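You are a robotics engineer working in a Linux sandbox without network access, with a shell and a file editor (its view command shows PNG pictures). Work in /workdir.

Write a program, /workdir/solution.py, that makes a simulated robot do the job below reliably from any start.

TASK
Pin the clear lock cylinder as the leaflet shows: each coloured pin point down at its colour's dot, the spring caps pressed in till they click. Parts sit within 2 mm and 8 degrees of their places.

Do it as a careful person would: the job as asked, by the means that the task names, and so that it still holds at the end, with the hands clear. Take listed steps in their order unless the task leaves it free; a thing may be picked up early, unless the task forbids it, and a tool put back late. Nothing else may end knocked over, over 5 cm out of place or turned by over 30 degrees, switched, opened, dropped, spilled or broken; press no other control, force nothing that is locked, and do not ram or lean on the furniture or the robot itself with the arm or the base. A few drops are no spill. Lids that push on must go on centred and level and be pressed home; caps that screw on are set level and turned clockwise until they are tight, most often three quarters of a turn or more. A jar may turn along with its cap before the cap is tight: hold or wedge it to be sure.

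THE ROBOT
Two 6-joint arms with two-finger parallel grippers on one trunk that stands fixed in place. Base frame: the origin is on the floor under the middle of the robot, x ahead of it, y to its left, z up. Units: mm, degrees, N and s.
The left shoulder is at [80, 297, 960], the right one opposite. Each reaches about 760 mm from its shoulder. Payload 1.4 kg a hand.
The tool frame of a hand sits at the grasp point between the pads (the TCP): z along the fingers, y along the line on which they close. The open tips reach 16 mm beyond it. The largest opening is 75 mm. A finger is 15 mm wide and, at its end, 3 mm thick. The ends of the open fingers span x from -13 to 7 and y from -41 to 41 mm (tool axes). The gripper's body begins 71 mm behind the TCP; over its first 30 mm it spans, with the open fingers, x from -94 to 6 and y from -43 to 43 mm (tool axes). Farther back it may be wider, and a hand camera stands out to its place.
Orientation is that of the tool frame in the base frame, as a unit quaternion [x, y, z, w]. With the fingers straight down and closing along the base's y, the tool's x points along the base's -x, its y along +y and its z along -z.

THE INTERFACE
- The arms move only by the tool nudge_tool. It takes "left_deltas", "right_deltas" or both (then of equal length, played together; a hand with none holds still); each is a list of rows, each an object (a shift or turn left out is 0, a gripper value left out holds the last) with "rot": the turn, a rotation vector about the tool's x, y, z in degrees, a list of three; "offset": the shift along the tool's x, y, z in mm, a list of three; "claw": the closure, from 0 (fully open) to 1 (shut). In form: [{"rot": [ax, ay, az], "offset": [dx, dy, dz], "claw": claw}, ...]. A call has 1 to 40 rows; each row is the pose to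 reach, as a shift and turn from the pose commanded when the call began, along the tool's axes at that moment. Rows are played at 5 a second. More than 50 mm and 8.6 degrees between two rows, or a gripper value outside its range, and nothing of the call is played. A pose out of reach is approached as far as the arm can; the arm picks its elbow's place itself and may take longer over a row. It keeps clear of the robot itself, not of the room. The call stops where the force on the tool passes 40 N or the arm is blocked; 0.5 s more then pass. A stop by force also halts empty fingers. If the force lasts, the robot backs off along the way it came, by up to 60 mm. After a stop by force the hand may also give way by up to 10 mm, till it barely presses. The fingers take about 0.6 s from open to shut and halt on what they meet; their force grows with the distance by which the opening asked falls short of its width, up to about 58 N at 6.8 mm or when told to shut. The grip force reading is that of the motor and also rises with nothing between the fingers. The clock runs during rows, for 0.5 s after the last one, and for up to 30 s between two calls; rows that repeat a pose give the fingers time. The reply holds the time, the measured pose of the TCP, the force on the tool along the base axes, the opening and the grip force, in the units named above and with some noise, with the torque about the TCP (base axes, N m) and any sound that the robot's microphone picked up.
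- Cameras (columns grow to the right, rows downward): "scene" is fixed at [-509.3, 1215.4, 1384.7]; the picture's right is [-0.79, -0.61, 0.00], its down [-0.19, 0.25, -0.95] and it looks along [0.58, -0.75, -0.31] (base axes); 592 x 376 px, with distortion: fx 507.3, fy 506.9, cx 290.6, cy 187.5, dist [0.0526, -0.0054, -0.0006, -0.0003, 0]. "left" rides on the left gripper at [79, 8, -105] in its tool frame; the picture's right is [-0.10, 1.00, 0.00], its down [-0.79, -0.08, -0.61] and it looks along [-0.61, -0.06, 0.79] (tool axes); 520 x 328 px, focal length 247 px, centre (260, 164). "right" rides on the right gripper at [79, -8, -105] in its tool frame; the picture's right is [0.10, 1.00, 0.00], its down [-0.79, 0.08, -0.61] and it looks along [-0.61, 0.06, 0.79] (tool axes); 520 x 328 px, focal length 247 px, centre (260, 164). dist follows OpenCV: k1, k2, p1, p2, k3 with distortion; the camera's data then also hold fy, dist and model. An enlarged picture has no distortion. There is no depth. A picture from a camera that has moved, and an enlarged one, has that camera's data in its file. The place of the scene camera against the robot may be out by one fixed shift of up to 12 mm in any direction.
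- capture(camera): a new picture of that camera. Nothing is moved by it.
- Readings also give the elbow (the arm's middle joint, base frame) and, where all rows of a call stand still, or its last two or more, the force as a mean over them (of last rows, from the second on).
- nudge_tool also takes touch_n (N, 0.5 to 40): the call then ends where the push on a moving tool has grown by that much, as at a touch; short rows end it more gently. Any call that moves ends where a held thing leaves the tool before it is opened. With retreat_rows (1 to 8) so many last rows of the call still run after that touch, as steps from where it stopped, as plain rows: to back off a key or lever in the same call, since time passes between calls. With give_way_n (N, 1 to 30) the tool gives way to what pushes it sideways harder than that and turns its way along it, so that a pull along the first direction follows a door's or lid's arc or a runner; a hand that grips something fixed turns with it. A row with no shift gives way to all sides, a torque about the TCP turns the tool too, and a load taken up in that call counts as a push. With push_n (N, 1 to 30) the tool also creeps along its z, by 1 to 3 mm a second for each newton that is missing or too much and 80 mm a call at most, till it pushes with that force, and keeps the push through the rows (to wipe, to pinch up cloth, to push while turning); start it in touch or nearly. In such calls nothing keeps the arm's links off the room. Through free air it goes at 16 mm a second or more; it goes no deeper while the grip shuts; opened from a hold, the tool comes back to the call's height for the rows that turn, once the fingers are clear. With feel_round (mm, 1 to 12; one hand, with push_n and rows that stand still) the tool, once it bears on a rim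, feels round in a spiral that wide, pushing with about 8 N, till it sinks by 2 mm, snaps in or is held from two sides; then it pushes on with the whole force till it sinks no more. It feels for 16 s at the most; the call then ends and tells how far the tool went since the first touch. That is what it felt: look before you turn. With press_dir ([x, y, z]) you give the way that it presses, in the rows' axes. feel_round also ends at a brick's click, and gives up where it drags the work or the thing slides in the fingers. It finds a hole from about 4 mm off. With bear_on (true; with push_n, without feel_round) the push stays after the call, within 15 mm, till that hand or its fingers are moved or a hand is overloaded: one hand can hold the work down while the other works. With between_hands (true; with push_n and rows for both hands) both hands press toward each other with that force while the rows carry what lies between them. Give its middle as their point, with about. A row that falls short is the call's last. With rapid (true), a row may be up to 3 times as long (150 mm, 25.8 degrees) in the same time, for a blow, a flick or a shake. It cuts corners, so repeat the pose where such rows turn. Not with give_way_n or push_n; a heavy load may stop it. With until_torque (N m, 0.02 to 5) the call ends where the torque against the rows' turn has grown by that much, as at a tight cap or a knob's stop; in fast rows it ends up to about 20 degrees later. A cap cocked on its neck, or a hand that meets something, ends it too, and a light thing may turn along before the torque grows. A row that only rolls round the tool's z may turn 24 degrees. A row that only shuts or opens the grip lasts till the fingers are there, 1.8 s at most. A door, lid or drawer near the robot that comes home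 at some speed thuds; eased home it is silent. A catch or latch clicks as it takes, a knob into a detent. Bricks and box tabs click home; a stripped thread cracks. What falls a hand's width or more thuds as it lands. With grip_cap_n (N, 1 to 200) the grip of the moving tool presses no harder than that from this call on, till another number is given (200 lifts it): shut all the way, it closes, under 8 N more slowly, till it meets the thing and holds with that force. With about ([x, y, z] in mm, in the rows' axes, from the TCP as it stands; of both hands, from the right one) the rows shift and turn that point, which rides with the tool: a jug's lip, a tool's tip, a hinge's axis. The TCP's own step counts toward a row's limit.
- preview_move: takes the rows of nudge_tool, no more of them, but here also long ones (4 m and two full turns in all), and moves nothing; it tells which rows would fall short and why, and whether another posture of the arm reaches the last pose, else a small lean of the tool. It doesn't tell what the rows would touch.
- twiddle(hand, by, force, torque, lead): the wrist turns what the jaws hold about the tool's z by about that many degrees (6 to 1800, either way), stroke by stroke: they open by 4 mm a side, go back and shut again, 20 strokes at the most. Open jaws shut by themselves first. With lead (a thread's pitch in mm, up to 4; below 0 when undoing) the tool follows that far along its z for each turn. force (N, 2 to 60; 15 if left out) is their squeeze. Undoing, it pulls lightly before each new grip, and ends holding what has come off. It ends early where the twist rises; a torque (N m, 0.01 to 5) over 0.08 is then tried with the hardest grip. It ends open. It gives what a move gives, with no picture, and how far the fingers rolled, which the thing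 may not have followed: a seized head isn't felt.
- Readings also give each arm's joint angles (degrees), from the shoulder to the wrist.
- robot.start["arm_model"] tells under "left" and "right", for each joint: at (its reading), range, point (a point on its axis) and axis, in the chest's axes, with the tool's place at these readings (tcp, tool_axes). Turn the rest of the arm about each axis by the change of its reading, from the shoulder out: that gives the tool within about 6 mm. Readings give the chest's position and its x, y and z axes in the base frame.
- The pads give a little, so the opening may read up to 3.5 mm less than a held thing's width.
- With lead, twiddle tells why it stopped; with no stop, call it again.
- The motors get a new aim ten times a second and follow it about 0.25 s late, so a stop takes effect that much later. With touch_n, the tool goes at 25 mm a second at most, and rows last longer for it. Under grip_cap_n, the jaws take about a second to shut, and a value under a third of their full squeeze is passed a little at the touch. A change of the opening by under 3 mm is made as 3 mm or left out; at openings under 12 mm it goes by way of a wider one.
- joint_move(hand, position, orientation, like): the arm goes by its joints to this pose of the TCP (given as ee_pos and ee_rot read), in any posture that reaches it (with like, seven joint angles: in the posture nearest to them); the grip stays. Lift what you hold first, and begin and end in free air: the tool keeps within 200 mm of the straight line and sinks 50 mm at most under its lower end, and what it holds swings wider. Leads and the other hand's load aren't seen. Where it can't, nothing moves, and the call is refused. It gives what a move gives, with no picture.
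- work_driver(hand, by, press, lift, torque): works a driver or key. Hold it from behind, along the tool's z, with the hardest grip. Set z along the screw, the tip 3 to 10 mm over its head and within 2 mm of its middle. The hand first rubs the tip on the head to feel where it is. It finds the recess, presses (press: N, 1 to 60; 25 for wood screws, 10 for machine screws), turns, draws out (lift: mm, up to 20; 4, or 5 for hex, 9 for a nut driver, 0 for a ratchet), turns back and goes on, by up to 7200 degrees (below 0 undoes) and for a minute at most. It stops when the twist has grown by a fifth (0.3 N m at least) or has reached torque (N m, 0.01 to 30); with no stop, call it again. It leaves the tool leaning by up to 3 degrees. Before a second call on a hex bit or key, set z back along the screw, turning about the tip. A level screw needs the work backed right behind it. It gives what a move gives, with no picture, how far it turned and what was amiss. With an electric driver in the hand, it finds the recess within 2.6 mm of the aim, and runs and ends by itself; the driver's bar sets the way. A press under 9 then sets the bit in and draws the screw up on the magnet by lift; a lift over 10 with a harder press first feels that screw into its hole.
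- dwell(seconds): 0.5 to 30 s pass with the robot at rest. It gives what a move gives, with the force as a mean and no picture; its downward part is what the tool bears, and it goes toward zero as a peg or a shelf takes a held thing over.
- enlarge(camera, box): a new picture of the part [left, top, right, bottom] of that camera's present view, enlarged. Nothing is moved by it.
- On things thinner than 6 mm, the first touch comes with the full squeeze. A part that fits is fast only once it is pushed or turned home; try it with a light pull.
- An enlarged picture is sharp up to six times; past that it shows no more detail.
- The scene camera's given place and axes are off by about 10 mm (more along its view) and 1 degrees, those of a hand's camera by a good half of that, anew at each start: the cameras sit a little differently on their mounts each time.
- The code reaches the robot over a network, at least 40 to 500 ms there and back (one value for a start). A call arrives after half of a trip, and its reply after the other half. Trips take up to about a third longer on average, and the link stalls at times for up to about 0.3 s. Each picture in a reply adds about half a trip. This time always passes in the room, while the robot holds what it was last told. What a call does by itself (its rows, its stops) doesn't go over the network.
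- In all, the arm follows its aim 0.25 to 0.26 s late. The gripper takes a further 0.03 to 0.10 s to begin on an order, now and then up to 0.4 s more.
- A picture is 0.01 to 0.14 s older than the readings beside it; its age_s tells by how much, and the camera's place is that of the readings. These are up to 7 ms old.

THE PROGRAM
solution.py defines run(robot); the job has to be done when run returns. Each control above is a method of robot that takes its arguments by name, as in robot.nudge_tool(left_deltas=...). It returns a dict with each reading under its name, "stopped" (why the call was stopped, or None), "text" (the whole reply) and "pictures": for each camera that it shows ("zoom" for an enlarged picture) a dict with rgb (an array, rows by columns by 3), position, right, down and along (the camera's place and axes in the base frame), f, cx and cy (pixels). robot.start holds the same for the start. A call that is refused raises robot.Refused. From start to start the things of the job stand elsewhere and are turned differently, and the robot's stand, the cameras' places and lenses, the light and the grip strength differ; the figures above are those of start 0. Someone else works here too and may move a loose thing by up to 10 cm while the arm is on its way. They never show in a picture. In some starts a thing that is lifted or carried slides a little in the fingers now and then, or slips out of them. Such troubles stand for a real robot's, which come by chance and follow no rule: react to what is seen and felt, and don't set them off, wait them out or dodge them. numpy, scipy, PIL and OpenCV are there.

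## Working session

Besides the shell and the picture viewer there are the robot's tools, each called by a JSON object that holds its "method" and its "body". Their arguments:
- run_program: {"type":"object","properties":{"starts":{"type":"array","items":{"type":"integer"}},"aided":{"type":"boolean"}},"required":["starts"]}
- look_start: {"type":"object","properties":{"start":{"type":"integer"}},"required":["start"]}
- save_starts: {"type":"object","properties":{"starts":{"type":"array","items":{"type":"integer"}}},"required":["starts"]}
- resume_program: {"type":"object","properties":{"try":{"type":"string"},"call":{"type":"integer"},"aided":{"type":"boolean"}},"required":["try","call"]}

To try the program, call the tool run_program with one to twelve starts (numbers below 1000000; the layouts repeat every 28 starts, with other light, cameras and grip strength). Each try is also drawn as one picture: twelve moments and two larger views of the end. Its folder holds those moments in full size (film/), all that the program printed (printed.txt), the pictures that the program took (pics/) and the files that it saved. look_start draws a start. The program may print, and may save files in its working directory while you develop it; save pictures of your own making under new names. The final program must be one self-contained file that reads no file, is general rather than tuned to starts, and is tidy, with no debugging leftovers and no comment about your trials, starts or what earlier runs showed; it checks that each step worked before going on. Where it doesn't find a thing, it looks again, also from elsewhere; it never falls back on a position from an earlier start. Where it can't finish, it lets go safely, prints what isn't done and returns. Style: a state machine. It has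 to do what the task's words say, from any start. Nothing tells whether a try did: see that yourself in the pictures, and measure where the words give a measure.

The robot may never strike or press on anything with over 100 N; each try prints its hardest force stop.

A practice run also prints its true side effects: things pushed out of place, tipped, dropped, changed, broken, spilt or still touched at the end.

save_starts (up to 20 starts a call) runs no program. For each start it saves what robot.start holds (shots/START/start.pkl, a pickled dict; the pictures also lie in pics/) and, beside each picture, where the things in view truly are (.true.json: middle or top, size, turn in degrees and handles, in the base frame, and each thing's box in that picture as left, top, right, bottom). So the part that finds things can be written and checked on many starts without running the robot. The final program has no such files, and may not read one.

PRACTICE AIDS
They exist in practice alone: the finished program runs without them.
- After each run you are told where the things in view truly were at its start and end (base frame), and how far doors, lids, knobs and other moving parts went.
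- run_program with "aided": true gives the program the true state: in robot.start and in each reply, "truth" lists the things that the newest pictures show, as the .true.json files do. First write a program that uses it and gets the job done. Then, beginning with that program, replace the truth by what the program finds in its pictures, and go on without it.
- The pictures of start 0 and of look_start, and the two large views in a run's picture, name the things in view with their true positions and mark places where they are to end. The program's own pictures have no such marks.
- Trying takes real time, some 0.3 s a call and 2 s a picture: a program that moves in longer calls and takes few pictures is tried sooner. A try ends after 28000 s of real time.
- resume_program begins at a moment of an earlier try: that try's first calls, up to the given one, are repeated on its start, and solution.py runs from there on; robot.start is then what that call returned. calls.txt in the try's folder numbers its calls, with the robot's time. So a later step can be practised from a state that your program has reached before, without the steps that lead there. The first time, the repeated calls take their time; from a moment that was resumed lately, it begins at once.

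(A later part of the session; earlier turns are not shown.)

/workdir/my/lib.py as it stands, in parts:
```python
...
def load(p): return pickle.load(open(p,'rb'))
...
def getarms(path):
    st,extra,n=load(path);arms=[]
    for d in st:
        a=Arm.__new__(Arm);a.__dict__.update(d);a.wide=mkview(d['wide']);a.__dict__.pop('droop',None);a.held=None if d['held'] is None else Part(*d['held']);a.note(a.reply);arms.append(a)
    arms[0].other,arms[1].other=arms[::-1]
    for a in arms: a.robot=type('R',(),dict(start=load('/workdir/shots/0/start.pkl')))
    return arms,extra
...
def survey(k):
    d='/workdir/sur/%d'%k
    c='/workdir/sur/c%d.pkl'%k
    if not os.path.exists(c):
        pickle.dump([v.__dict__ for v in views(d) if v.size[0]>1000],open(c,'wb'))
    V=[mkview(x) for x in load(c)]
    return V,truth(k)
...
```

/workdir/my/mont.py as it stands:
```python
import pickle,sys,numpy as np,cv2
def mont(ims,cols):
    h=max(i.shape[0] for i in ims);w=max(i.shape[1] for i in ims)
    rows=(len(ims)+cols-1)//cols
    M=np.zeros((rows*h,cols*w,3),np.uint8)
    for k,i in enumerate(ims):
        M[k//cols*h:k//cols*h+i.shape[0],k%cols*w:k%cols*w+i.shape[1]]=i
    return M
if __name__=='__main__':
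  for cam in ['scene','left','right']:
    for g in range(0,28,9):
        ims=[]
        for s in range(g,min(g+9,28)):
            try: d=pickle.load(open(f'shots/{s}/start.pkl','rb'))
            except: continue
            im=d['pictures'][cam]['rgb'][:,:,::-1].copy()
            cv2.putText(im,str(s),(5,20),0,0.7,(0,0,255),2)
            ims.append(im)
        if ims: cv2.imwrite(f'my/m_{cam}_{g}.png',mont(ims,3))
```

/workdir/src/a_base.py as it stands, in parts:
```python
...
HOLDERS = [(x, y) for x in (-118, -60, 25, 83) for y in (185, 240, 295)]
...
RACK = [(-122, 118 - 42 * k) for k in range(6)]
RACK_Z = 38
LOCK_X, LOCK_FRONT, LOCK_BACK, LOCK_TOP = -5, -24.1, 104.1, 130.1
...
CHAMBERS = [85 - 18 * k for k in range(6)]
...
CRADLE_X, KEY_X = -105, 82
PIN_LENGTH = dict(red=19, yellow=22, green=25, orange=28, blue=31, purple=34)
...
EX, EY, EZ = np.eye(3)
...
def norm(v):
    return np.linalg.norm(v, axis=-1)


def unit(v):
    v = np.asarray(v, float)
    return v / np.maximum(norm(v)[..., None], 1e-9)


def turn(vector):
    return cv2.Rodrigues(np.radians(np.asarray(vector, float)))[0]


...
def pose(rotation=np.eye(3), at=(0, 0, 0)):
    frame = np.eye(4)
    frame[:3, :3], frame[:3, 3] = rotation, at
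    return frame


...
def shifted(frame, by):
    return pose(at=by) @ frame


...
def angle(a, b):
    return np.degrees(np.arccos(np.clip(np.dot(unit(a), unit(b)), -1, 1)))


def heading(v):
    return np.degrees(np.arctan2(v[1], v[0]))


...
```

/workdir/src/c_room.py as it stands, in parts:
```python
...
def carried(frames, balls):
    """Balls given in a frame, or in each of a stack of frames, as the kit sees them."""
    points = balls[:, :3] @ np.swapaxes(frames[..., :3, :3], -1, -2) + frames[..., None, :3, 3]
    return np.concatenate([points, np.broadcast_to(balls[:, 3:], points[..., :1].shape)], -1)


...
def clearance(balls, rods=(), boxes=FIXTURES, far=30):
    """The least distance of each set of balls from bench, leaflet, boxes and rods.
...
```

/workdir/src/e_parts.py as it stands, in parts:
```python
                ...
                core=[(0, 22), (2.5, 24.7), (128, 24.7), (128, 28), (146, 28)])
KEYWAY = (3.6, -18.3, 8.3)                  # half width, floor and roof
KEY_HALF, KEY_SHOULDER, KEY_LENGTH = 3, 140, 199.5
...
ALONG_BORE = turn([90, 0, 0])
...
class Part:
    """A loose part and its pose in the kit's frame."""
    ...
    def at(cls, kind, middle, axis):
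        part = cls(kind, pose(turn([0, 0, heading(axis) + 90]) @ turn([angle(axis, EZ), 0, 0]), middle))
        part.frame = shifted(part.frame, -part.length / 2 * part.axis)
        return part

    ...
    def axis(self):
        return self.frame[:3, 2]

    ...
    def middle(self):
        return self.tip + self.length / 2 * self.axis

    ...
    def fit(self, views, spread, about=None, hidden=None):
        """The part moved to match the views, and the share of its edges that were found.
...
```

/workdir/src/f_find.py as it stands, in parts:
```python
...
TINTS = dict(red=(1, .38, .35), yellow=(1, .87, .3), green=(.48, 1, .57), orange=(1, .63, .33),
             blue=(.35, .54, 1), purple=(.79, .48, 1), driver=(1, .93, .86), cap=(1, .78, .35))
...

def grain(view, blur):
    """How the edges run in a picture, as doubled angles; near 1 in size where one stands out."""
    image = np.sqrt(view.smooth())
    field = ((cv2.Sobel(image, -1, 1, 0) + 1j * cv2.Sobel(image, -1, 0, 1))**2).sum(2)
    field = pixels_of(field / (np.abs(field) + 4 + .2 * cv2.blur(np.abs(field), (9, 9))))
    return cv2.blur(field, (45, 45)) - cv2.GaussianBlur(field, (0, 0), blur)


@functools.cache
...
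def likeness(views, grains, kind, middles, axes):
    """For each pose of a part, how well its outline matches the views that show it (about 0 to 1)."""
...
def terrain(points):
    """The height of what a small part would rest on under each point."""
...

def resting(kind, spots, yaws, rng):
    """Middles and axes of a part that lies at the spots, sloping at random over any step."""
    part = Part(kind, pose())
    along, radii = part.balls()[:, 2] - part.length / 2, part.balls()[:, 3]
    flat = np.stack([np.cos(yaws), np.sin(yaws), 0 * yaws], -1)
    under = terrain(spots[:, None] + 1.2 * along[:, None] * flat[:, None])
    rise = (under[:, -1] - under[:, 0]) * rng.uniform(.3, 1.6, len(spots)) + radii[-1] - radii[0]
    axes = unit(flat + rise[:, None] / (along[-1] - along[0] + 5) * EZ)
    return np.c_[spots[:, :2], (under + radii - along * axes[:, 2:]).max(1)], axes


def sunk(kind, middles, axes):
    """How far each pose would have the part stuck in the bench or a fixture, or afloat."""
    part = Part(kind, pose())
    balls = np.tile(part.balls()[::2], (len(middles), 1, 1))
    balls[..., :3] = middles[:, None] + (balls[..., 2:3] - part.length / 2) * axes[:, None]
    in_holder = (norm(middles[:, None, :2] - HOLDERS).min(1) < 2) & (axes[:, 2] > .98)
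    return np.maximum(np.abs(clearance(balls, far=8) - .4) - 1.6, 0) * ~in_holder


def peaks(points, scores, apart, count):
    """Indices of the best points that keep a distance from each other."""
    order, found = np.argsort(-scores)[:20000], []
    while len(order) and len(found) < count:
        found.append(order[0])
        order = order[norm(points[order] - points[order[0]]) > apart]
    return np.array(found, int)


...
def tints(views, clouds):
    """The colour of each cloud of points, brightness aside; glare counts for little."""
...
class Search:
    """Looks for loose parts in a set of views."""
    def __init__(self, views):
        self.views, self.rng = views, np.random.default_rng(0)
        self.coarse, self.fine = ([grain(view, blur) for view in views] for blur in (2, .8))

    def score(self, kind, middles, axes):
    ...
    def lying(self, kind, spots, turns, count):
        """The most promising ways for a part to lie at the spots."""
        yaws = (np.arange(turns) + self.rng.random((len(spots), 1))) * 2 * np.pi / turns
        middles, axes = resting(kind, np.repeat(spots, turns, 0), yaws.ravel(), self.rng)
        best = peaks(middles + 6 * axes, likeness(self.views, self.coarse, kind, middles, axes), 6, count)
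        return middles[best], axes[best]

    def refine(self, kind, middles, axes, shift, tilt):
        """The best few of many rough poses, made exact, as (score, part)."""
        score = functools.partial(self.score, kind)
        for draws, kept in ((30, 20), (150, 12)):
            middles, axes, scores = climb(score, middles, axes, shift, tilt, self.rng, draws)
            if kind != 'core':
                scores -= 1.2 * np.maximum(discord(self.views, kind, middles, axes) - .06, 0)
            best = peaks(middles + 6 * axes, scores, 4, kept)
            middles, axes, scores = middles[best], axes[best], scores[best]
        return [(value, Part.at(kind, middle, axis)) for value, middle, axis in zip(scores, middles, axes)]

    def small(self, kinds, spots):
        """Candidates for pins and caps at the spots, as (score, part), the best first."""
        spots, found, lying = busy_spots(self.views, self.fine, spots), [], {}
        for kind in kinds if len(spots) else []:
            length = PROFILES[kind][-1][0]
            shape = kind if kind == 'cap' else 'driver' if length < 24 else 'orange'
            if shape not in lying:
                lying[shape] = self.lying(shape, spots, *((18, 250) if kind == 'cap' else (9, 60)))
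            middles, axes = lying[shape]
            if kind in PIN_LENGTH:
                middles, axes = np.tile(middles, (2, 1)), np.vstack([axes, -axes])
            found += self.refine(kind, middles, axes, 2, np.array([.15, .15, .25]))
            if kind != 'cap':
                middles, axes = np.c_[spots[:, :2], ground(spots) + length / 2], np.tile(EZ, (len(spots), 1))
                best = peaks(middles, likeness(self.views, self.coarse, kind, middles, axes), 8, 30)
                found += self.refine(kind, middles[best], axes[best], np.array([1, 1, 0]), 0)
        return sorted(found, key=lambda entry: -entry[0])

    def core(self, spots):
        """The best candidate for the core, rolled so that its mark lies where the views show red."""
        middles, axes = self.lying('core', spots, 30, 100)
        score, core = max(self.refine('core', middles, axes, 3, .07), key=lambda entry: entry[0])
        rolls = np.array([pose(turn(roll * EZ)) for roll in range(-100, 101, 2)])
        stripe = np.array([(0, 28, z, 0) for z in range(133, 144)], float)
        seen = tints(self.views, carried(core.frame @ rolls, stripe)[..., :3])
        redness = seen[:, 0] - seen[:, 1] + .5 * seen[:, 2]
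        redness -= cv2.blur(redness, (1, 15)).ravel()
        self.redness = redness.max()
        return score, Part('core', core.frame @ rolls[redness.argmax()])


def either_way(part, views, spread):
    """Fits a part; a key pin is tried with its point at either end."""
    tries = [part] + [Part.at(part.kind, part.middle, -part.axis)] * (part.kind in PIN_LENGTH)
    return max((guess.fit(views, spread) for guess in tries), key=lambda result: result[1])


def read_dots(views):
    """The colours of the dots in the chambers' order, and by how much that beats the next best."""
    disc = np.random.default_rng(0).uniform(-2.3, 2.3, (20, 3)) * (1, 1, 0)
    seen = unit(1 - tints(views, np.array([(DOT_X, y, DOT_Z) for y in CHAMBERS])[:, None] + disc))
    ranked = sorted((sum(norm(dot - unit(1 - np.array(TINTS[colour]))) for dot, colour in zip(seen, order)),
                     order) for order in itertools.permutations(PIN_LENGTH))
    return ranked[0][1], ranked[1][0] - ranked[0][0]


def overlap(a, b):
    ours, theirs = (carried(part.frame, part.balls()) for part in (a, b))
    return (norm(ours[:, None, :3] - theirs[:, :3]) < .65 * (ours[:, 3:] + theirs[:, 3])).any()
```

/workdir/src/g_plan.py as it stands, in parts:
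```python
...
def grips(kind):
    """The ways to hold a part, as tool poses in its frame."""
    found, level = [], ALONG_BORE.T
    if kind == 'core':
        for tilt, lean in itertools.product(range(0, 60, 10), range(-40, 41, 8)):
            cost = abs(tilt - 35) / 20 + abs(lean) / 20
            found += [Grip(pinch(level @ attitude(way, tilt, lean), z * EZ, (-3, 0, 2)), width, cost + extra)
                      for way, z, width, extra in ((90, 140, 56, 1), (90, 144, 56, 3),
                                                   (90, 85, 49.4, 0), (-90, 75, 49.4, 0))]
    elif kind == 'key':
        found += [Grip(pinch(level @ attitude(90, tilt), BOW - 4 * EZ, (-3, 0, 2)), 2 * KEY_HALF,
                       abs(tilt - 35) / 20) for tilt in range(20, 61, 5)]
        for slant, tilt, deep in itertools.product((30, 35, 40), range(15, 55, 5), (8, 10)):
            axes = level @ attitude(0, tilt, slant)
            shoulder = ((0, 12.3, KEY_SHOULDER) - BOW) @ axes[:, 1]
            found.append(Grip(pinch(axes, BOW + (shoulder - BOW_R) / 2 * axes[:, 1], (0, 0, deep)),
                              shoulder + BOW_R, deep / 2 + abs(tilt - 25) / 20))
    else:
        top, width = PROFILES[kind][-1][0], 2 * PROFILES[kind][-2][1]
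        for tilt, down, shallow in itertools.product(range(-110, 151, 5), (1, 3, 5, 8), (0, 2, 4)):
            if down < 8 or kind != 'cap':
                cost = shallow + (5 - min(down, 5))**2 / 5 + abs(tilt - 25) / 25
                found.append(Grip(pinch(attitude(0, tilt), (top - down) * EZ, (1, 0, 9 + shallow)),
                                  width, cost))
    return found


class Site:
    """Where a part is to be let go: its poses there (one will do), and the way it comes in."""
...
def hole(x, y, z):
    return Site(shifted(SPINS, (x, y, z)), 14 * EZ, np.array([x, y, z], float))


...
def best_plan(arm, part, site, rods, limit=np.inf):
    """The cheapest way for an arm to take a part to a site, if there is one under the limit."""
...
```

```bash
cd /workdir && python3 - <<'E'
s=open('src/f_find.py').read()
a=s.index("    def core(self, spots):");b=s.index("def either_way")
s=s[:a]+'''    def core(self, spots):
        """Candidates for the core, each rolled so that its mark lies where the views show red."""
        middles, axes = self.lying('core', spots, 30, 60)
        middles, axes = np.vstack([middles, middles - 18 * axes]), np.tile(axes, (2, 1))
        rolls = np.array([pose(turn(roll * EZ)) for roll in range(-100, 101, 2)])
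        stripe, found = np.array([(0, 28, z, 0) for z in range(133, 144)], float), []
        for score, core in self.refine('core', middles, axes, 3, .07)[:4]:
            seen = tints(self.views, carried(core.frame @ rolls, stripe)[..., :3])
            redness = seen[:, 0] - seen[:, 1] + .5 * seen[:, 2]
            redness -= cv2.blur(redness, (1, 15)).ravel()
            core = Part('core', core.frame @ rolls[redness.argmax()])
            core, share = core.fit(self.views, np.diag([1.5, 1.5, 1.5, 2, 2, 4])**2)
            found.append(((score + share + redness.max()) / 3.2, core))
        return found


'''+s[b:]
s+='''

def select(candidates, wanted, known):
    """The best candidates that fill the wanted numbers of each kind without overlapping."""
    wanted, chosen = collections.Counter(wanted), []
    for score, part in sorted(candidates, key=lambda entry: -entry[0]):
        others = known + [other for _, other in chosen]
        if score > .2 and wanted[part.kind] and not any(overlap(part, other) for other in others):
            wanted[part.kind] -= 1
            chosen.append((score, part))
    return chosen
'''
s=s.replace('''        return sorted(found, key=lambda entry: -entry[0])
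''','''        return found
''').replace("as (score, part), the best first.","as (score, part).")
s=s.replace('''    def core(self, spots):''','''    def stowed(self):
        """Candidates for the key in its stand and for caps in their rack."""
        parts = [Part('key', pose(ALONG_BORE, KEY_IN_STAND))]
        parts += [Part('cap', pose(at=(x, y, RACK_Z - CAP_SHANK))) for x, y in RACK]
        fits = [part.fit(self.views, np.diag([.5, .5, .5, 1, 1, 1])**2) for part in parts]
        return [(share - .25, part) for part, share in fits]

    def core(self, spots):''')
open('src/f_find.py','w').write(s)
s=open('src/e_parts.py').read()
s=s.replace("KEYWAY = (","CAP_SHANK = 26.3\nKEY_IN_STAND = (KEY_X, -82, 44.8)\nKEYWAY = (")
open('src/e_parts.py','w').write(s)
E
cat > my/fw.py <<'E'
exec(open('/workdir/my/lib.py').read())
cv2.setNumThreads(1)
S=np.mgrid[-240:150:3,-200:460:3,20:21].reshape(3,-1).T.astype(float)
SC=np.mgrid[-200:120:6,-520:-80:6,20:21].reshape(3,-1).T.astype(float)
for k in map(int,sys.argv[1:]):
    V,T=survey(k);t0=time.time();se=Search(V)
    F=select(se.stowed()+se.core(SC)+se.small(list(TINTS),S),dict(core=1,key=1,cap=6,driver=6,**{c:1 for c in PIN_LENGTH}),[])
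    out=[];W=[]
    for s,p in F:
        if p.small and p.axis[2]<.98:
            sp=np.diag([1,1,1.5,4,4,.1])**2
            sh=[g.fit(V,sp)[1] for g in (p,Part.at(p.kind,p.middle,-p.axis))];p=either_way(p,V,sp)[0]
        elif p.small and p.kind!='cap': p,sh=p.fit(V,np.diag([.5,.5,.2,.3,.3,.1])**2);sh=[sh]
        else: sh=[]
        W.append((s,p.kind,p.frame))
        d=[norm(p.middle-t['at']) for t in T];i=int(np.argmin(d))
        tag=('' if not p.small and d[i]<6 or d[i]<1.5 and T[i]['kind']==p.kind and abs(T[i]['tilt']-angle(p.axis,EZ))<4 else '[%s d%.1f t%d/%d]'%(T[i]['kind'],d[i],angle(p.axis,EZ),T[i]['tilt']) if d[i]<10 else '?(%d,%d,%d t%d)'%(*p.middle,angle(p.axis,EZ)))
        if s>.33 and (not p.small or p.axis[2]>.98) and (tag=='' or p.kind=='cap'): continue
        out.append('%s%s%d%s%s'%(p.kind[:2],'_' if p.axis[2]<.9 else '',100*s,np.round(sh,2),tag))
    print(k,len(F),'%.0fs'%(time.time()-t0),' '.join(out),flush=True)
    pickle.dump(W,open('/workdir/sur/w%d.pkl'%k,'wb'))
E
export OMP_NUM_THREADS=1 OPENBLAS_NUM_THREADS=1; python3 my/fw.py $(seq 0 13) > /tmp/a.txt & python3 my/fw.py $(seq 14 27) > /tmp/b.txt; wait; cat /tmp/a.txt /tmp/b.txt
```

```text
0 20 27s ca_43[0.69 0.55]?(-92,-125,20 t94) dr32[0.87] re_31[0.78 0.71][red d0.7 t85/90]
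1 20 28s dr_47[0.65 0.64] dr_47[0.72 0.74] ca_42[0.7  0.44]?(-164,-107,14 t115) ca_42[0.62 0.44]?(-156,28,19 t85) ca_41[0.62 0.48] dr32[0.84]
2 20 27s ca_46[0.7  0.49]?(-154,-87,18 t84) ca_45[0.7  0.52] ca_33[0.55 0.46]?(-152,-27,18 t100)
3 20 28s re_42[0.75 0.68] ca_41[0.65 0.48] ca_41[0.69 0.48]?(-151,-12,17 t83) ca_40[0.73 0.5 ]?(-158,24,17 t76)
4 20 26s dr_47[0.79 0.78] ca_43[0.73 0.56]?(-144,-6,18 t84) ca_42[0.54 0.39]?(-91,-74,18 t83) ca_37[0.64 0.54] ca_37[0.64 0.51]?(-152,-47,18 t89) dr31[0.81]
5 20 28s ca_49[0.57 0.49] dr_45[0.56 0.56] ca_43[0.62 0.54]?(-86,-81,17 t82) ca_41[0.62 0.56]?(-151,30,18 t85) ca_37[0.72 0.5 ]?(-166,-19,13 t56)
6 20 28s ca_52[0.65 0.55]?(-140,-82,18 t85) dr_44[0.75 0.75][driver d0.5 t109/69] ca_42[0.69 0.47] ca_40[0.64 0.44]?(-149,-13,18 t85) ca_37[0.57 0.48][cap d1.1 t89/84]
7 20 25s ca_47[0.68 0.42]?(-180,-41,7 t86) ca_44[0.7  0.55] ca_43[0.64 0.46]
8 20 24s ca_46[0.66 0.5 ]
9 20 26s ca_40[0.66 0.45] ca_36[0.69 0.47] dr31[0.82]
10 20 25s ca_47[0.72 0.46]?(-146,-88,18 t85) ca_44[0.66 0.47]?(-152,0,17 t90) ca_43[0.63 0.55] ca_40[0.84 0.47]?(-166,-42,13 t57) dr30[0.88]
11 20 25s ye_50[0.8  0.69][yellow d0.5 t85/90] gr_48[0.72 0.76] ca_42[0.72 0.48]?(-169,28,14 t58) ca_32[0.7  0.47]?(-163,58,15 t114)
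12 20 27s ca_46[0.72 0.46]?(-96,-99,17 t84) ca_42[0.71 0.43] ca_41[0.58 0.43] dr31[0.83]
13 20 26s ca_47[0.72 0.49]?(-196,-17,7 t85) ca_46[0.71 0.55]?(-198,-73,7 t84) ca_43[0.66 0.54]?(-201,24,7 t82) ca_43[0.7  0.51]
14 20 26s ca_42[0.5  0.44]?(-102,-114,20 t92) dr29[0.81]
15 20 26s ca_41[0.77 0.48] ca_35[0.74 0.42]?(-164,-110,14 t54) ca_33[0.39 0.4 ]?(-182,48,8 t88) dr32[0.84]
16 20 29s ca_50[0.6  0.53]?(-77,-62,17 t84) ca_49[0.63 0.5 ]?(-152,-13,19 t90) ca_45[0.76 0.48] dr_44[0.63 0.63] ca_42[0.7  0.49]?(-189,33,7 t84) dr_38[0.65 0.65] ca_38[0.73 0.51]?(-148,-104,18 t85)
17 20 26s ca_40[0.75 0.49]?(-179,34,7 t85)
18 20 28s ca_39[0.72 0.49]?(-98,-87,18 t85) ca_34[0.66 0.48]?(-150,-65,17 t83)
19 20 26s ye_51[0.72 0.69] ca_48[0.63 0.47]?(-190,-23,7 t85) ca_39[0.72 0.43]?(-168,-109,14 t58) ca_39[0.59 0.52]?(-172,23,7 t85)
20 20 26s ca_46[0.69 0.48]?(-183,-68,7 t84) dr_46[0.75 0.75] ca_43[0.59 0.45]?(-152,7,18 t87) ca_40[0.7  0.58] dr32[0.88]
21 20 25s ca_48[0.67 0.49] ca_31[0.66 0.48]?(-163,-72,15 t118)
22 20 25s ca_41[0.5  0.45] ca_40[0.49 0.44]?(-86,-61,20 t91) ca_39[0.6  0.43]?(-171,-108,12 t105) ca_36[0.65 0.52]?(-167,46,13 t111)
23 20 24s ca_46[0.66 0.46]?(-144,-93,17 t83) ca_42[0.66 0.43] ca_34[0.63 0.52] dr32[0.85] dr30[0.85] co_21[]?(21,-327,24 t76)
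24 20 26s ca_46[0.67 0.52]?(-186,-48,7 t84) ca_45[0.52 0.42]?(-91,-89,18 t86) dr_43[0.73 0.73] ca_41[0.67 0.49]?(-185,21,6 t82) ca_39[0.73 0.53]
25 20 22s ca_38[0.63 0.5 ] dr32[0.77]
26 20 25s ca_44[0.53 0.45][cap d3.2 t96/84] ca_43[0.57 0.47] ca_41[0.58 0.46]?(-89,-125,18 t84) ca_37[0.61 0.56]?(-146,-40,17 t82) dr31[0.78] dr30[0.87]
27 20 25s pu_50[0.85 0.78] ca_46[0.56 0.48][cap d2.2 t89/84]
```

```bash
cd /workdir && python3 - <<'E'
s=open('src/f_find.py').read()
a=s.index("def sunk(");b=s.index("def peaks(")
s=s[:a]+'''def sunk(kind, middles, axes):
    """How far each pose would have the part stuck in the bench or a fixture, or an end afloat."""
    part, upright = Part(kind, pose()), np.abs(axes[:, 2]) > .98
    balls = np.tile(part.balls()[[[0, 1], [3, 4]]], (len(middles), 1, 1, 1))
    balls[..., :3] = middles[:, None, None] + (balls[..., 2:3] - part.length / 2) * axes[:, None, None]
    room = np.sort(clearance(balls, far=8))
    afloat = np.where(upright, room[:, 0], room[:, 1] - 6 * np.abs(axes[:, 2]))
    in_holder = upright & (norm(middles[:, None, :2] - HOLDERS).min(1) < 2)
    return (np.maximum(-room[:, 0] - 1.2, 0) + np.maximum(afloat - 1.5, 0) / 2) * ~in_holder


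'''+s[b:]
s=s.replace('''        self.coarse, self.fine = ([grain(view, blur) for view in views] for blur in (2, .8))
''','''        self.fine = [grain(view) for view in views]
        self.coarse, self.broad = ([cv2.GaussianBlur(field, (0, 0), blur) for field in self.fine]
                                   for blur in (1.8, 5))
''').replace("def grain(view, blur):","def grain(view):").replace("cv2.GaussianBlur(field, (0, 0), blur)\n\n","cv2.GaussianBlur(field, (0, 0), .8)\n\n")
s=s.replace('''        best = peaks(middles + 6 * axes, likeness(self.views, self.coarse, kind, middles, axes), 6, count)
''','''        scores = likeness(self.views, self.broad if kind == 'core' else self.coarse, kind, middles, axes)
        best = peaks(middles + 6 * axes, scores, 6, count)
''').replace("self.lying('core', spots, 30, 60)","self.lying('core', spots, 48, 100)")
a=s.index("def either_way(");b=s.index("def read_dots")
s=s[:a]+'''def refit(part, views, shift, hidden=None):
    """Fits a part that may be off by shift mm, keeping it on what it stands or lies on."""
    under = terrain(np.linspace(part.tip, part.tip + part.length * part.axis, 7))
    if not part.small:
        doubt = [shift, shift / 2, shift, .5, 1, 2]
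    elif abs(part.axis[2]) > .98:
        doubt = [shift, shift, .2, .3, .3, .1]
    elif abs(part.axis[2]) < .25 and np.ptp(under) == 0:
        middles, axes = resting(part.kind, part.middle[None], np.radians([heading(part.axis)]), 1)
        part, doubt = Part.at(part.kind, middles[0], axes[0]), [shift, .2, shift, .7, 3 * shift, .1]
    else:
        doubt = [shift, .7, shift, 3, 3 * shift, .1]
    return part.fit(views, np.diag(doubt)**2, hidden=hidden)


'''+s[b:]
s=s.replace("def resting(kind, spots, yaws, rng):","def resting(kind, spots, yaws, slopes):").replace("rng.uniform(.3, 1.6, len(spots))","slopes").replace("sloping at random over any step","sloping more or less over any step")
s=s.replace("np.repeat(spots, turns, 0), yaws.ravel(), self.rng)","np.repeat(spots, turns, 0), yaws.ravel(),\n                                self.rng.uniform(.3, 1.6, yaws.size))")
open('src/f_find.py','w').write(s)
s=open('my/fw.py').read()
a=s.index("        if p.small and p.axis[2]<.98");b=s.index("        W.append")
s=s[:a]+"        p,sh=refit(p,V,1)\n"+s[b:]
s=s.replace("if s>.33 and (not p.small or p.axis[2]>.98) and (tag=='' or p.kind=='cap'): continue","if s>.3 and sh>.5 and (tag=='' or p.kind=='cap' and tag[0]=='?'): continue")
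open('my/fw.py','w').write(s)
E
export OMP_NUM_THREADS=1 OPENBLAS_NUM_THREADS=1; python3 my/fw.py $(seq 0 13) > /tmp/a.txt & python3 my/fw.py $(seq 14 27) > /tmp/b.txt; wait; cat /tmp/a.txt /tmp/b.txt; cat ex/h.py ex/e4.py ex/e5.py ex/e6.py
```

```text
0 20 27s 
1 20 26s 
2 20 26s 
3 20 28s 
4 20 25s 
5 20 27s 
6 20 28s dr_440.75[driver d0.5 t109/69]
7 20 26s 
8 20 27s 
9 20 28s 
10 20 27s 
11 19 26s gr_480.69[green d2.2 t89/90] dr_340.6?(-171,62,12 t70)
12 20 29s 
13 20 27s 
14 20 27s dr290.81
15 20 25s ca_330.37?(-183,47,7 t84)
16 20 25s 
17 20 26s 
18 20 29s 
19 20 27s 
20 20 27s 
21 20 26s 
22 20 27s ca_390.42?(-172,-109,7 t85)
23 20 25s co_230.54?(100,-376,32 t90)
24 20 27s 
25 20 25s 
26 20 26s 
27 20 27s 
def inhand(a): return Part(a.held.kind,a.tool()@a.held.frame)
def measure(a,S,spans,about=None,keep=True,look=True):
    if look: a.look()
    part=inhand(a)
    vs=[x.close_up(apply(part.frame,(0,0,z)),s) for x,z,s in spans]
    if len(vs)>1:
        p,sh=part.fit([v for v,s in zip(vs,spans) if s[0] is a],np.diag(S)**2,about);D('  own only',sh,p.tip,ang(p.frame,p))
    p,sh=part.fit(vs,np.diag(S)**2,about);d=inv(part.frame)@p.frame
    D('measure',p.kind,a.match,sh,'shift',d[:3,3],turn_of(d),'tip',p.tip,ang(p.frame,p));draw(p.kind,vs,[p])
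    if keep: a.held=Part(p.kind,inv(a.tool())@p.frame)
    return p
def ang(f,p): return np.degrees(f[:2,2]) if p.small else turn_of(f[:3,:3]@ALONG_BORE.T)
def st(a,txt=''):
    p=inhand(a);D(txt,'tip',p.tip,ang(p.frame,p),'lag',a.lag,a.reply[a.name+'_ft_force'],a.gap)
def settle(a):
    k=np.arange(14)[:,None];a.play(list(a.q-a.droop(a.q)+a.friction*2.2*(1-k/13)*np.where(k//2%2,1,-1)))
def truth_parts(T):
    out=[]
    for t in T:
        k=t['name'].split()[0];k=dict(spring='cap',giant='key',cylinder='core').get(k,k)
        if k in('key','core'): continue
        ax=turn([0,0,t['yaw']+90])@turn([0,t['tilt'],0])@EZ
        p=Part.at(k,t['at'],ax)
        if t['tilt']<5 and k!='cap': p.frame[2,3]=ground(p.tip)
        out.append(p)
    return out
def allrods(parts,but=None): return [r for p in parts if p is not but for r in p.rods()]
def own(p,sxy,sz,sa):
    Rm=np.kron(np.eye(2),p.frame[:3,:3]);return Rm.T@np.diag([sxy,sxy,sz,.5,.5,sa])**2@Rm
def small(arms,part,parts,k,force=200,stop=False):
    rods=allrods(parts,part);site=hole(LOCK_X,CHAMBERS[k],LOCK_TOP)
    pls=[p for p in [best_plan(a,part,site,rods) for a in arms] if p];pl=min(pls,key=lambda p:p.cost);a=pl.arm;o=a.other
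    D('PLAN',part.kind,a.name,pl.cost,pl.grip.cost,a.solve(pl.pick),a.solve(pl.put),sink_of(pl.grip.frame))
    if np.abs(o.q-o.home).max()>5: o.travel(*o.route(o.home,roomf(o,a,rods,o.gap)))
    go(a,o,rods+part.rods(),shifted(pl.pick,28*EZ),opening(pl.grip));a.look()
    v=a.close_up(part.middle,50);p,sh=part.fit([v],own(part,1.5,.3,3));D('pre',a.match,sh,p.middle-part.middle);draw('pre',[v],[p])
    G=pose(swing(part.axis,p.axis),p.middle)@shifted(pl.pick,-part.middle)
    a.glide(G,5);a.trim(G,(0,0,9),(1,1,1),2);D('miss',a.miss(G,(0,0,9)));a.held=Part(p.kind,inv(a.tool())@G@inv(pl.grip.frame));a.grip(0,force);st(a,'gripped')
    a.held.frame[1,3]=0
    a.glide(shifted(G,32*EZ),6)
    F=pl.put@inv(pl.grip.frame);F[:3,3]=site.mouth
    def goal(h):
        f=F@pl.grip.frame@a.held.frame;return pose(swing(f[:3,2],EZ)@f[:3,:3],site.mouth+h*EZ)@inv(a.held.frame)
    a.travel(*a.route(a.solve(goal(14)),roomf(a,o,rods,a.gap,carried(a.held.frame,p.balls()))))
    b=a.tool();vs=[a.snap(),a.close_up(site.mouth,70)];a.locate(vs,rods+inhand(a).rods());D('loc',a.match,a.miss(b,(0,0,20)))
    measure(a,[1.5,.5,1.5,1,5,.1],[(a,p.length/2,p.length+12)],look=False)
    if stop: return a,goal
    tip=a.held.tip;M=site.mouth;rad=unit((M-a.root[:3,3])*(1,1,0));tan=np.cross(EZ,rad)
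    def e(): return (np.array([rad,tan,EZ])@(inhand(a).tip-M)).round(1)
    for off in (-1,-2.5,.5,-4):
        g=lambda h:shifted(goal(h),off*rad)
        a.glide(g(4),4);a.trim(g(3),tip,(.8,.8,2),1.5,3);ol=[off,e()]
        a.glide(g(-3),2);ol.append(e())
        for k in range(2):
            if e()[2]<-5: break
            s=np.linspace(0,1,13)[:,None];rr=(k+.3+s)/3.3
            a.lean(a.solve(g(-1)),tip,-3.5*EZ+rr*(5*rad*np.cos(2*np.pi*s)+2.5*tan*np.sin(2*np.pi*s)));ol.append(e())
        D(*ol)
        if e()[2]<-3.6: break
        draw('at',[a.close_up(site.mouth,40)],[inhand(a)])
        a.glide(shifted(a.tool(),3*EZ),4)
    a.glide(g(-sink_of(inv(a.held.frame))),3);st(a,'sunk');draw('at',[a.close_up(site.mouth,40)],[inhand(a)])
    if inhand(a).tip[2]>LOCK_TOP-4: raise Trouble('not in')
    a.held=None;a.grip(opening(pl.grip));a.glide(shifted(a.tool(),25*EZ));parts.remove(part)
    draw('out',[a.close_up(site.mouth-35*EZ,110)],[])
    return a
def press(a,k,rods):
    pt=np.array([3,0,15.5]);best=None
    for tilt in range(-10,50,5):
        M=np.array([LOCK_X,CHAMBERS[k],LOCK_TOP+10]);G=pinch(attitude(heading(M-a.root[:3,3]),tilt),M,pt)
        if a.solve(G)[2]>38: break
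    D('tilt',tilt,a.solve(G))
    v=a.close_up(M,60);a.locate([v]);c=Part('cap',pose(at=(LOCK_X,CHAMBERS[k],LOCK_TOP-20)));c,sh=c.fit([v],np.diag([.3,.3,4,1,1,.1])**2);D('cap',sh,c.tip);draw('cap',[v],[c])
    G=shifted(G,(c.tip[2]+c.length-M[2])*EZ)
    a.glide(shifted(G,15*EZ),gap=0);a.glide(shifted(G,4*EZ),4);a.trim(shifted(G,3*EZ),pt,(1,1,2),2);a.glide(shifted(G,-1*EZ),2)
    f0=0
    for f in (3,6,10,14,18,22,26,30):
        a.lean(a.solve(G),pt,-np.linspace(f0,f,4)[1:,None]*EZ);f0=f;D(f,apply(a.tool(),pt)-M,a.lag,a.reply[a.name+'_ft_force'])
        if 'click' in a.reply['text']: print(a.reply['text'],a.reply.keys());break
    draw('pressed',[a.close_up(M,50)],[])
    a.lean(a.q,pt,-np.linspace(f,0,6)[:,None]*EZ);a.glide(shifted(G,25*EZ))
    v=a.close_up(M,60);a.locate([v]);c,sh=c.fit([v],np.diag([.3,.3,4,1,1,.1])**2);D('cap',sh,c.tip);draw('cap',[v],[c]);return c
@dev
def run(robot):
    arms,T=restore('/workdir/runs/013_start20/ck_cal.pkl');L,a=arms
    small=truth_rods([t for t in T if 'core' not in t['name'] and 'giant' not in t['name']])
    core=Part('core',pose(ALONG_BORE,(-105,-131,40.2)));key=Part('key',pose(ALONG_BORE,(82,-82,44.8)))
    seat=pose(ALONG_BORE,(-5,104.8,59.6));rods=small+key.rods()
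    pl=best_plan(a,core,Site([seat],-140*EY),rods);D(pl.cost,pl.grip.cost,a.solve(pl.pick),a.solve(pl.put),pl.pick[:3,2])
    go(a,L,rods+core.rods(),shifted(pl.pick,45*EZ),72);a.look()
    vs=[a.close_up(apply(core.frame,120*EZ),110)];core,sh=core.fit(vs,np.eye(6));D(sh,core.tip);draw('pre',vs,[core])
    G=core.frame@pl.grip.frame;a.glide(G,6);a.trim(G,within=(1,1,1.5));a.grip(0);a.held=Part('core',inv(a.tool())@core.frame);st(a,'gripped')
    a.glide(shifted(G,45*EZ),6);st(a,'lifted');settle(a);st(a,'settled');D(a.droop(a.q))
    H=shifted(seat,-142*EY)
    a.glide(shifted(H,25*EZ)@inv(a.held.frame));a.glide(H@inv(a.held.frame));st(a,'hover');settle(a);st(a,'settled');D(a.droop(a.q))
    P=np.array([-5,-45,60.]);rr=rods+[(b[:3],EZ,b[3],b[3]+20) for b in a.balls()]+[(b[:3],EZ,b[3],b[3]+50) for b in carried(pl.put,hand_balls(60)[-24:])]
    L.travel(*L.route(viewpoint(L,P,300,lambda e:60*norm(unit(P-e)-unit([1,-.5,-.5])),rr),roomf(L,a,rods,0)));L.locate([L.snap(),L.close_up((-5,0,60),150)]);D(L.match,L.camera()[:3,3])
    measure(a,[1,1,1,1.5,1,1.5],[(a,120,100),(a,10,80),(L,30,90)],140*EZ)
    hold=a.held.frame;tip=hold[:3,3]
    a.trim(shifted(seat,-134*EY)@inv(hold),tip,(.6,1.5,.6),.7);st(a,'trimmed')
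    ckpt('core',arms,T)
    a.glide(shifted(seat,-126*EY)@inv(hold),3);st(a,'touch')
    rest=a.aim
    for r in (1,2,3):
        if inhand(a).tip[1]>-21: break
        a.lean(rest,tip,stirring(2.5*EY,r-1,r));st(a,'stir')
    for k in range(16):
        y=inhand(a).tip[1]
        a.glide(shifted(seat,min(y+15-104.8,3)*EY)@inv(hold),5,push=a.give(a.q,tip,2*EY));st(a,'in')
        if inhand(a).tip[1]<y+4:
            a.lean(a.aim,tip,stirring(3*EY,2,2));st(a,'stir')
            if y>102: break
    a.glide(a.tool(),5);st(a,'relax')
    core=measure(a,[1,1,1,1.5,1,1.5],[(a,140,70),(L,130,90)],140*EZ)
    a.held=None;a.grip(70);a.glide(shifted(a.tool(),(0,-30,15)))
    a.held=Part('core',inv(a.tool())@core.frame)
    core=measure(a,[1,1,1,.3,.3,1.5],[(a,140,70),(L,130,90)],140*EZ);a.held=None
    ckpt('key',arms,(T,core.frame))
@dev
def run(robot):
    arms,(T,cf)=restore('/workdir/runs/017_start20/ck_key.pkl');L,a=arms
    small=truth_rods([t for t in T if 'core' not in t['name'] and 'giant' not in t['name']])
    core=Part('core',pose(ALONG_BORE,(-5,103,59)));key=Part('key',pose(ALONG_BORE,(82,-82,44.8)))
    seat=core.frame@pose(at=6*EZ);rods=small+core.rods()
    pl=best_plan(a,key,Site([seat,shifted(seat,-14*EY)],-140*EY,costs=(0,1)),rods);D(pl.cost,pl.grip.cost,pl.grip.width,a.solve(pl.pick),a.solve(pl.put),pl.pick[:3,2])
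    P=np.array([-5,-35,60.]);rr=rods+[(b[:3],EZ,b[3],b[3]+20) for b in a.balls()]+[(b[:3],EZ,b[3],b[3]+50) for b in carried(pl.put,hand_balls(60)[-24:])]
    L.travel(*L.route(viewpoint(L,P,300,lambda e:100*norm(unit(P-e)-unit([1,.1,-.5])),rr),roomf(L,a,rods,0)));L.locate([L.snap(),L.close_up((-5,0,60),150)]);D(L.match,L.camera()[:3,3])
    v=L.close_up(P,80);p,sh=core.fit([v],np.diag([.3,.5,2,.1,.1,1])**2);D(sh,p.tip);draw('side',[v],[p]);save('side',vd(v))
    L.travel(*L.route(L.home,roomf(L,a,rods,0)))
    go(a,L,rods+key.rods(),shifted(pl.pick,45*EZ),75);a.look()
    vs=[a.close_up(apply(key.frame,170*EZ),90),a.close_up(apply(key.frame,60*EZ),100)];key,sh=key.fit(vs,np.eye(6));D(sh,key.tip,ang(key.frame,key));draw('pre',vs,[key])
    G=key.frame@pl.grip.frame;a.glide(G,6);a.trim(G,within=(1,1,1));a.held=Part('key',inv(a.tool())@key.frame);a.grip(0);st(a,'gripped')
    a.glide(shifted(G,45*EZ),6);st(a,'lifted');settle(a);st(a,'settled');D(a.droop(a.q))
    S=[1.5,1.5,1.5,3,3,3]
    measure(a,S,[(a,170,90),(a,40,90)],BOW)
    H=shifted(seat,-152*EY)
    a.glide(shifted(H,25*EZ)@inv(a.held.frame));a.glide(H@inv(a.held.frame));st(a,'hover');settle(a);st(a,'settled');D(a.droop(a.q))
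    measure(a,S,[(a,170,90),(a,40,90)],BOW)
    ckpt('keyh',arms,T)
    hold=a.held.frame;tip=apply(hold,(0,-10,0))
    y0=seat[1,3];face=y0-140
    a.trim(shifted(seat,-144*EY)@inv(hold),tip,(.6,1.5,1),.7);st(a,'trimmed')
    a.glide(shifted(seat,-138*EY)@inv(hold),3);st(a,'touch')
    rest=a.aim
    for r in (.7,1.4,2):
        if inhand(a).tip[1]>face+4: break
        a.lean(rest,tip,stirring(1.5*EY,r-.7,r));st(a,'stir')
    measure(a,S,[(a,170,90),(a,20,70)],BOW)
    if inhand(a).tip[1]<face+3: return
    for k in range(16):
        y=inhand(a).tip[1]
        if y>y0-22: break
        a.glide(shifted(seat,min(y+15-y0,-16)*EY)@inv(hold),5,push=a.give(a.q,tip,1*EY));st(a,'in')
        if inhand(a).tip[1]<y+4:
            a.lean(a.aim,tip,stirring(3*EY,1.5,1.5));st(a,'stir')
    a.glide(a.tool(),5);st(a,'relax')
    key=measure(a,S,[(a,170,90)],BOW)
    a.held=None;a.grip(75);a.glide(a.tool()@pose(at=-45*EZ),6);a.look()
    v=a.close_up((-5,-45,60),100);a.locate([v]);core,sh=core.fit([v],np.diag([.3,.5,2,.1,.1,1])**2);key,s2=key.fit([v],np.diag([.5,1,2,.3,.3,2])**2);D(a.match,sh,core.tip,ang(core.frame,core),s2,key.tip,ang(key.frame,key));draw('side',[v],[core,key])
    ckpt('keyin',arms,(T,core.frame,key.frame))
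@dev
def run(robot):
    arms,(T,cf,kf)=restore('/workdir/runs/019_start20/ck_keyin.pkl');L,a=arms
    parts=truth_parts(T)+[Part('cap',pose(at=(x,y,11.7))) for x,y in RACK]
    parts=[Part.at('cap',(-169,103.5,7),(0,-1,.1)) if p.kind=='cap' and p.axis[2]<.5 else p for p in parts]
    core=Part('core',pose(ALONG_BORE,(-5,104.4,58.7)));key=Part('key',pose(ALONG_BORE,(-5,82.5,58)));parts+=[core,key]
    pt=np.array([-1,4,8.]);end=apply(key.frame,BOW+BOW_R*EZ)
    G=pinch(attitude(0,25,-5),end,pt)
    go(a,L,allrods(parts),shifted(G,-15*EY),0);a.glide(shifted(G,14*EY),4,push=a.give(a.q,pt,1*EY));D(apply(a.tool(),pt),a.lag);rest=a.aim
    a.lean(rest,pt,np.linspace(0,7,8)[:,None]*EY);D(apply(a.tool(),pt),a.lag,a.reply['right_ft_force']);a.lean(rest,pt,np.linspace(7,0,3)[:,None]*EY)
    a.glide(shifted(a.tool(),-15*EY),5);a.glide(shifted(a.tool(),(-40,20,60)))
    key.frame[1,3]=98.4;a.look();D(a.match)
    v=a.close_up((-5,-45,60),100);c,sh=core.fit([v],np.diag([.3,.5,2,.1,.1,1])**2);k,s2=key.fit([v],np.diag([.5,1,2,.3,.3,2])**2);D(a.match,sh,c.tip,ang(c.frame,c),s2,k.tip,ang(k.frame,k));draw('side',[v],[c,k])
    for kind,k in (('green',0),('driver',0)):
        small(arms,[p for p in parts if p.kind==kind][0],parts,k)
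    c=[p for p in parts if p.kind=='cap' and p.axis[2]>.9][0];parts=[p for p in parts if p is c or norm(p.middle-c.middle)>5]
    a=small(arms,c,parts,0)
    ckpt('cap',arms,[(p.kind,p.frame) for p in parts])
    parts.append(press(a,0,[]))
    small(arms,[p for p in parts if p.kind=='purple'][0],parts,1)
    ckpt('ly',arms,[(p.kind,p.frame) for p in parts])
    small(arms,[p for p in parts if p.kind=='driver' and p.axis[2]>.5][0],parts,1)
    ckpt('ly2',arms,[(p.kind,p.frame) for p in parts])
    a=small(arms,[p for p in parts if p.kind=='cap' and p.axis[2]<.5][0],parts,1)
    parts.append(press(a,1,[]))
```

```bash
cd /workdir && python3 - <<'E'
s=open('src/f_find.py').read()
a=s.index("def refit(");b=s.index("def read_dots")
s=s[:a]+'''def refit(part, views, shift, hidden=None):
    """Fits a part that may be off by shift mm, keeping it on what it stands or lies on."""
    def fit(guess, *doubt):
        return guess.fit(views, np.diag(doubt)**2, hidden=hidden)

    if not part.small:
        return fit(part, shift, shift / 2, shift, .5, 1, 2)
    if abs(part.axis[2]) > .98:
        return fit(part, shift, shift, .2, .3, .3, .1)
    leaning = fit(part, shift, .7, shift, 3, 3 * shift, .1)
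    if abs(part.axis[2]) > .25 or np.ptp(terrain(carried(part.frame, part.balls()))):
        return leaning
    middles, axes = resting(part.kind, part.middle[None], np.radians([heading(part.axis)]), 1)
    flat = fit(Part.at(part.kind, middles[0], axes[0]), shift, .2, shift, .7, 3 * shift, .1)
    return flat if flat[1] > leaning[1] - .08 else leaning


'''+s[b:]
s=s.replace('''        """Candidates for the key in its stand and for caps in their rack."""
        parts = [Part('key', pose(ALONG_BORE, KEY_IN_STAND))]
''','''        """Candidates for the key in its stand, the core in its cradle and caps in their rack."""
        parts = [Part(kind, pose(ALONG_BORE, at)) for kind, at in STOWED.items()]
''')
open('src/f_find.py','w').write(s)
s=open('src/e_parts.py').read()
s=s.replace("KEY_IN_STAND = (KEY_X, -82, 44.8)","STOWED = dict(key=(KEY_X, -82, 44.8), core=(CRADLE_X, -131, 40.2))\nSEATED = dict(key=(LOCK_X, 98.4, 58.8), core=(LOCK_X, 104.2, 58.8))")
open('src/e_parts.py','w').write(s)
E
export OMP_NUM_THREADS=1 OPENBLAS_NUM_THREADS=1; python3 my/fw.py 15 22 & python3 my/fw.py 23; wait
cat >> my/lib.py <<'E'
def world(k):
    arms,_=getarms('/workdir/sur/%d/ck_sur.pkl'%k)
    P=[Part(kind,f) for s,kind,f in load('/workdir/sur/w%d.pkl'%k)]
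    if k==11:
        P=[p for p in P if norm(p.middle-(-171,62,12))>5]+[Part.at('cap',(-163,58,15),unit([-.75,.5,-.41]))]
    return arms,P
E
cat > my/pe.py <<'E'
exec(open('/workdir/my/lib.py').read())
cv2.setNumThreads(1)
def cheapest(arms,p,site,rods,limit=60):
    best=None
    for a in arms:
        pl=best_plan(a,p,site,rods,limit)
        if pl: best,limit=pl,pl.cost
    return best
f=lambda pl:'XX' if pl is None else '%s%.0f'%(pl.arm.name[0],pl.cost)
for k in map(int,sys.argv[1:]):
    arms,P=world(k);t0=time.time();out=[]
    rods=lambda but:[r for p in P if p is not but for r in p.rods()]
    for kind in('core','key'):
        p=[p for p in P if p.kind==kind][0];seat=pose(ALONG_BORE,SEATED[kind])
        pl=cheapest(arms,p,Site([seat,shifted(seat,-14*EY)],-140*EY,costs=(0,1)),rods(p));out.append(kind+':'+f(pl));p.frame=seat
    for i,c in enumerate('green purple orange red yellow blue'.split()):
        p=[p for p in P if p.kind==c][0];pl=cheapest(arms,p,hole(LOCK_X,CHAMBERS[i],LOCK_TOP),rods(p));out.append(c[0]+'_'*int(p.axis[2]<.9)+':'+f(pl))
    P=[p for p in P if p.kind not in PIN_LENGTH]
    for p in P:
        if p.kind in('driver','cap'):
            ly=p.axis[2]<.9
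            out.append(p.kind[0]+('_%d'%angle(p.axis,EZ) if ly else '')+':'+'/'.join(f(cheapest(arms,q,hole(LOCK_X,CHAMBERS[2],LOCK_TOP),rods(p))) for q in [p]+[Part.at(p.kind,p.middle,-p.axis)]*int(ly and p.kind=='driver')))
    print(k,'%.0fs'%(time.time()-t0),' '.join(out),flush=True)
E
python3 my/pe.py $(seq 0 13) > /tmp/a.txt & python3 my/pe.py $(seq 14 27) > /tmp/b.txt; wait; cat /tmp/a.txt /tmp/b.txt
```

```text
23 20 28s 
15 20 29s ca_330.37?(-183,47,7 t84)
22 20 28s 
0 17s core:r5 key:r8 g:l6 p:l0 o:l3 r_:l18 y:l7 b:l1 c:l6 c:l6 c:l6 c:l6 c:l6 d:l9 c_84:r39 d:l9 d:l9 d:l12 d:l11 d:l11
1 11s core:XX key:r9 g:l7 p:l1 o:l4 r:l13 y:l8 b:l1 c:r7 c:r7 c:r8 d:l10 d_89:XX/XX d_90:XX/XX d:l10 c_115:r16 c_83:l4 c_84:l7 d:l10 d:l12
2 15s core:r5 key:r8 g:l6 p:l0 o:l3 r:l12 y:l9 b:l1 c:l6 c:l6 c:l6 d:l9 c_84:r14 c_84:XX d:l10 d:l9 d:l9 d:l9 d:l10 c_87:l10
3 13s core:r7 key:r10 g:r6 p:r0 o:r4 r_:l19 y:r8 b:r1 c:r6 c:r6 c:r6 d:l10 d:r10 d:r9 d:l10 d:l10 c_84:XX c_76:l20 d:l10 c_92:l5
4 18s core:r14 key:r9 g:r6 p:r0 o:l3 r:r11 y:r7 b:r1 c:r6 c:r6 d:l10 d_90:l20/l30 d:r9 c_84:XX d:l10 c_84:XX d:l10 c_83:l4 c_83:XX d:l12
5 19s core:r7 key:r8 g:l6 p:l0 o:l3 r:l12 y:l8 b:l1 c:l6 c:l6 c_84:r28 d:l9 d_89:l18/XX d:l11 d:l9 c_83:XX c_82:XX d:l9 c_56:r5 d:l11
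6 17s core:r8 key:r7 g:r6 p:r0 o:l3 r:l11 y:l8 b:r1 c:r6 c:r6 c_83:XX d_109:l23/l15 d:l10 d:l10 d:l9 d:l9 c_84:l3 c_85:l4 d:l9 c_84:l6
7 18s core:XX key:r9 g:r6 p:r0 o:l3 r:r11 y:r9 b:r1 c:r6 c:r5 c:r6 c_85:r10 c_84:XX d:l11 c_84:XX d:l10 d:r10 d:l10 d:l10 d:r11
8 17s core:XX key:r9 g:l6 p:r0 o:l3 r:r11 y:r7 b:r1 c:r6 c:r6 c:r6 c:r6 c:r6 d:l9 c_83:r7 d:l10 d:l9 d:l9 d:l9 d:l11
9 15s core:r8 key:r5 g:l6 p:l0 o:l3 r:l10 y:l7 b:l1 c:l5 c:l6 c:l6 d:l9 d:l13 d:l9 d:l9 d:l9 c:l5 c_76:r27 c_57:l4 d:l11
10 16s core:XX key:r8 g:l6 p:l0 o:l3 r:l10 y:l7 b:l1 c:l6 c:l6 c_84:XX d:l9 c_90:r9 c_83:l6 d:l9 d:l9 d:l9 c_57:r3 d:l9 d:l11
11 12s core:r18 key:r9 g_:l16 p:r0 o:l4 r:r13 y_:r28 b:r1 c:r6 c:r6 c:r7 d:l10 c:r6 d:l10 d:l10 c_58:r5 d:l10 d:l10 c_114:r14
12 22s core:r8 key:r5 g:l6 p:l0 o:l3 r:l10 y:l7 b:l1 c:l6 c:l6 c:l6 d:l9 c_84:r11 d:l9 c_83:r16 d:l9 c_83:l11 d:l9 d:l9 d:l11
13 18s core:r12 key:r8 g:r6 p:r0 o:l3 r:r11 y:r9 b:r1 c:r6 c:r6 c_84:r7 c_84:r19 d:r9 d:l9 c_83:l18 c_84:l9 d:l9 d:l10 d:l11 d:l11
14 22s core:r8 key:r5 g:l6 p:l0 o:l3 r:l10 y:r7 b:l1 c:l6 c:l6 c:l6 c:l6 c:l6 d:l13 d:l9 d:l9 d:l9 c_83:l10 d:l9 d:l11
15 12s core:r18 key:r9 g:r7 p:r1 o:l4 r:l13 y:l9 b:r1 c:r7 c:r8 d:l10 d:l10 c:l7 d:l10 c_53:l4 d:l10 d:l10 c_54:r2 c_84:l7 d:l12
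16 18s core:r5 key:r8 g:l6 p:l0 o:l3 r:l10 y:r7 b:l1 c:l6 c_84:r18 c_83:XX c_84:XX d_90:l30/l27 d:l9 c_83:l6 d:l9 d:l9 d:l9 c_84:r10 d_90:l28/l18
17 17s core:XX key:r8 g:l6 p:l0 o:l3 r:l12 y:l7 b:l1 c:l6 c:l6 c:l6 c:l6 c:l6 d:l9 d:l9 d:l9 d:l10 d:l9 d:l9 c_84:XX
18 20s core:XX key:r7 g:l6 p:l0 o:l3 r:l10 y:l7 b:l1 c:r6 c:r6 c:l6 c:r6 d:l9 d:l9 d:l11 c_84:XX d:l9 d:l11 d:l10 c_83:l3
19 10s core:r14 key:r9 g:r7 p:l1 o:r4 r:l11 y_:r31 b:r1 c:r7 d:l13 c:r7 c:r7 d:l10 c_84:r7 d:l18 c_58:r3 c_83:r18 d:l10 d:XX d:l12
20 11s core:r16 key:r9 g:r7 p:r1 o:l4 r:l11 y:r7 b:r1 c:r7 c:r7 c:r7 c_84:r7 d_89:XX/XX d:l10 d:l10 c_83:l10 d:l10 c_84:XX d:l12 d:l12
21 15s core:r8 key:r6 g:l6 p:l0 o:l3 r:l10 y:r8 b:l1 c:l6 c:l6 c:l6 c:l6 c_84:r7 d:l9 d:l11 d:l10 d:l9 d:l9 d:l11 c_118:l11
22 16s core:r8 key:r10 g:r6 p:r0 o:l3 r:l11 y:r7 b:r1 c:r6 c:r6 d:l10 d:l10 c_83:l17 c_105:r16 d:r9 c_83:r8 d:l10 c_111:l9 d:l12 d:r11
23 11s core:r11 key:r9 g:l7 p:l1 o:l4 r:l13 y:l8 b:l1 c:l8 c:l7 c:l7 d:l11 d:l10 c_84:r20 d:l17 c_83:l24 d:l12 c_113:l26 d:l12 d:l12
24 13s core:XX key:r9 g:l6 p:l0 o:l3 r:l14 y:r7 b:l1 c:l7 c:l7 c_84:r9 d_89:XX/XX c_83:r23 d:l10 d:l10 d:l10 d:l11 c_83:l7 c_59:r5 d:l11
25 12s core:r6 key:r8 g:l6 p:l0 o:l3 r:l12 y:l9 b:l1 c:l6 c:l7 c:l6 c:l6 d:l9 d:l10 c:l7 d:l11 d:l9 d:l10 c_83:l8 d:l11
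26 14s core:r16 key:r10 g:r6 p:r0 o:l4 r:r11 y:r7 b:r1 c:r6 c:r6 c_83:l18 c_83:l6 c_84:r25 d:l10 c_83:r14 d:l10 d:r12 d:l12 d:r12 d:l12
27 12s core:r7 key:r9 g:l7 p_:l10 o:l4 r:l14 y:l8 b:l1 c:l8 c:l8 c:l8 c:l8 d:l10 c:r7 c_83:XX d:l10 d:l10 d:l10 d:l10 d:l12
```

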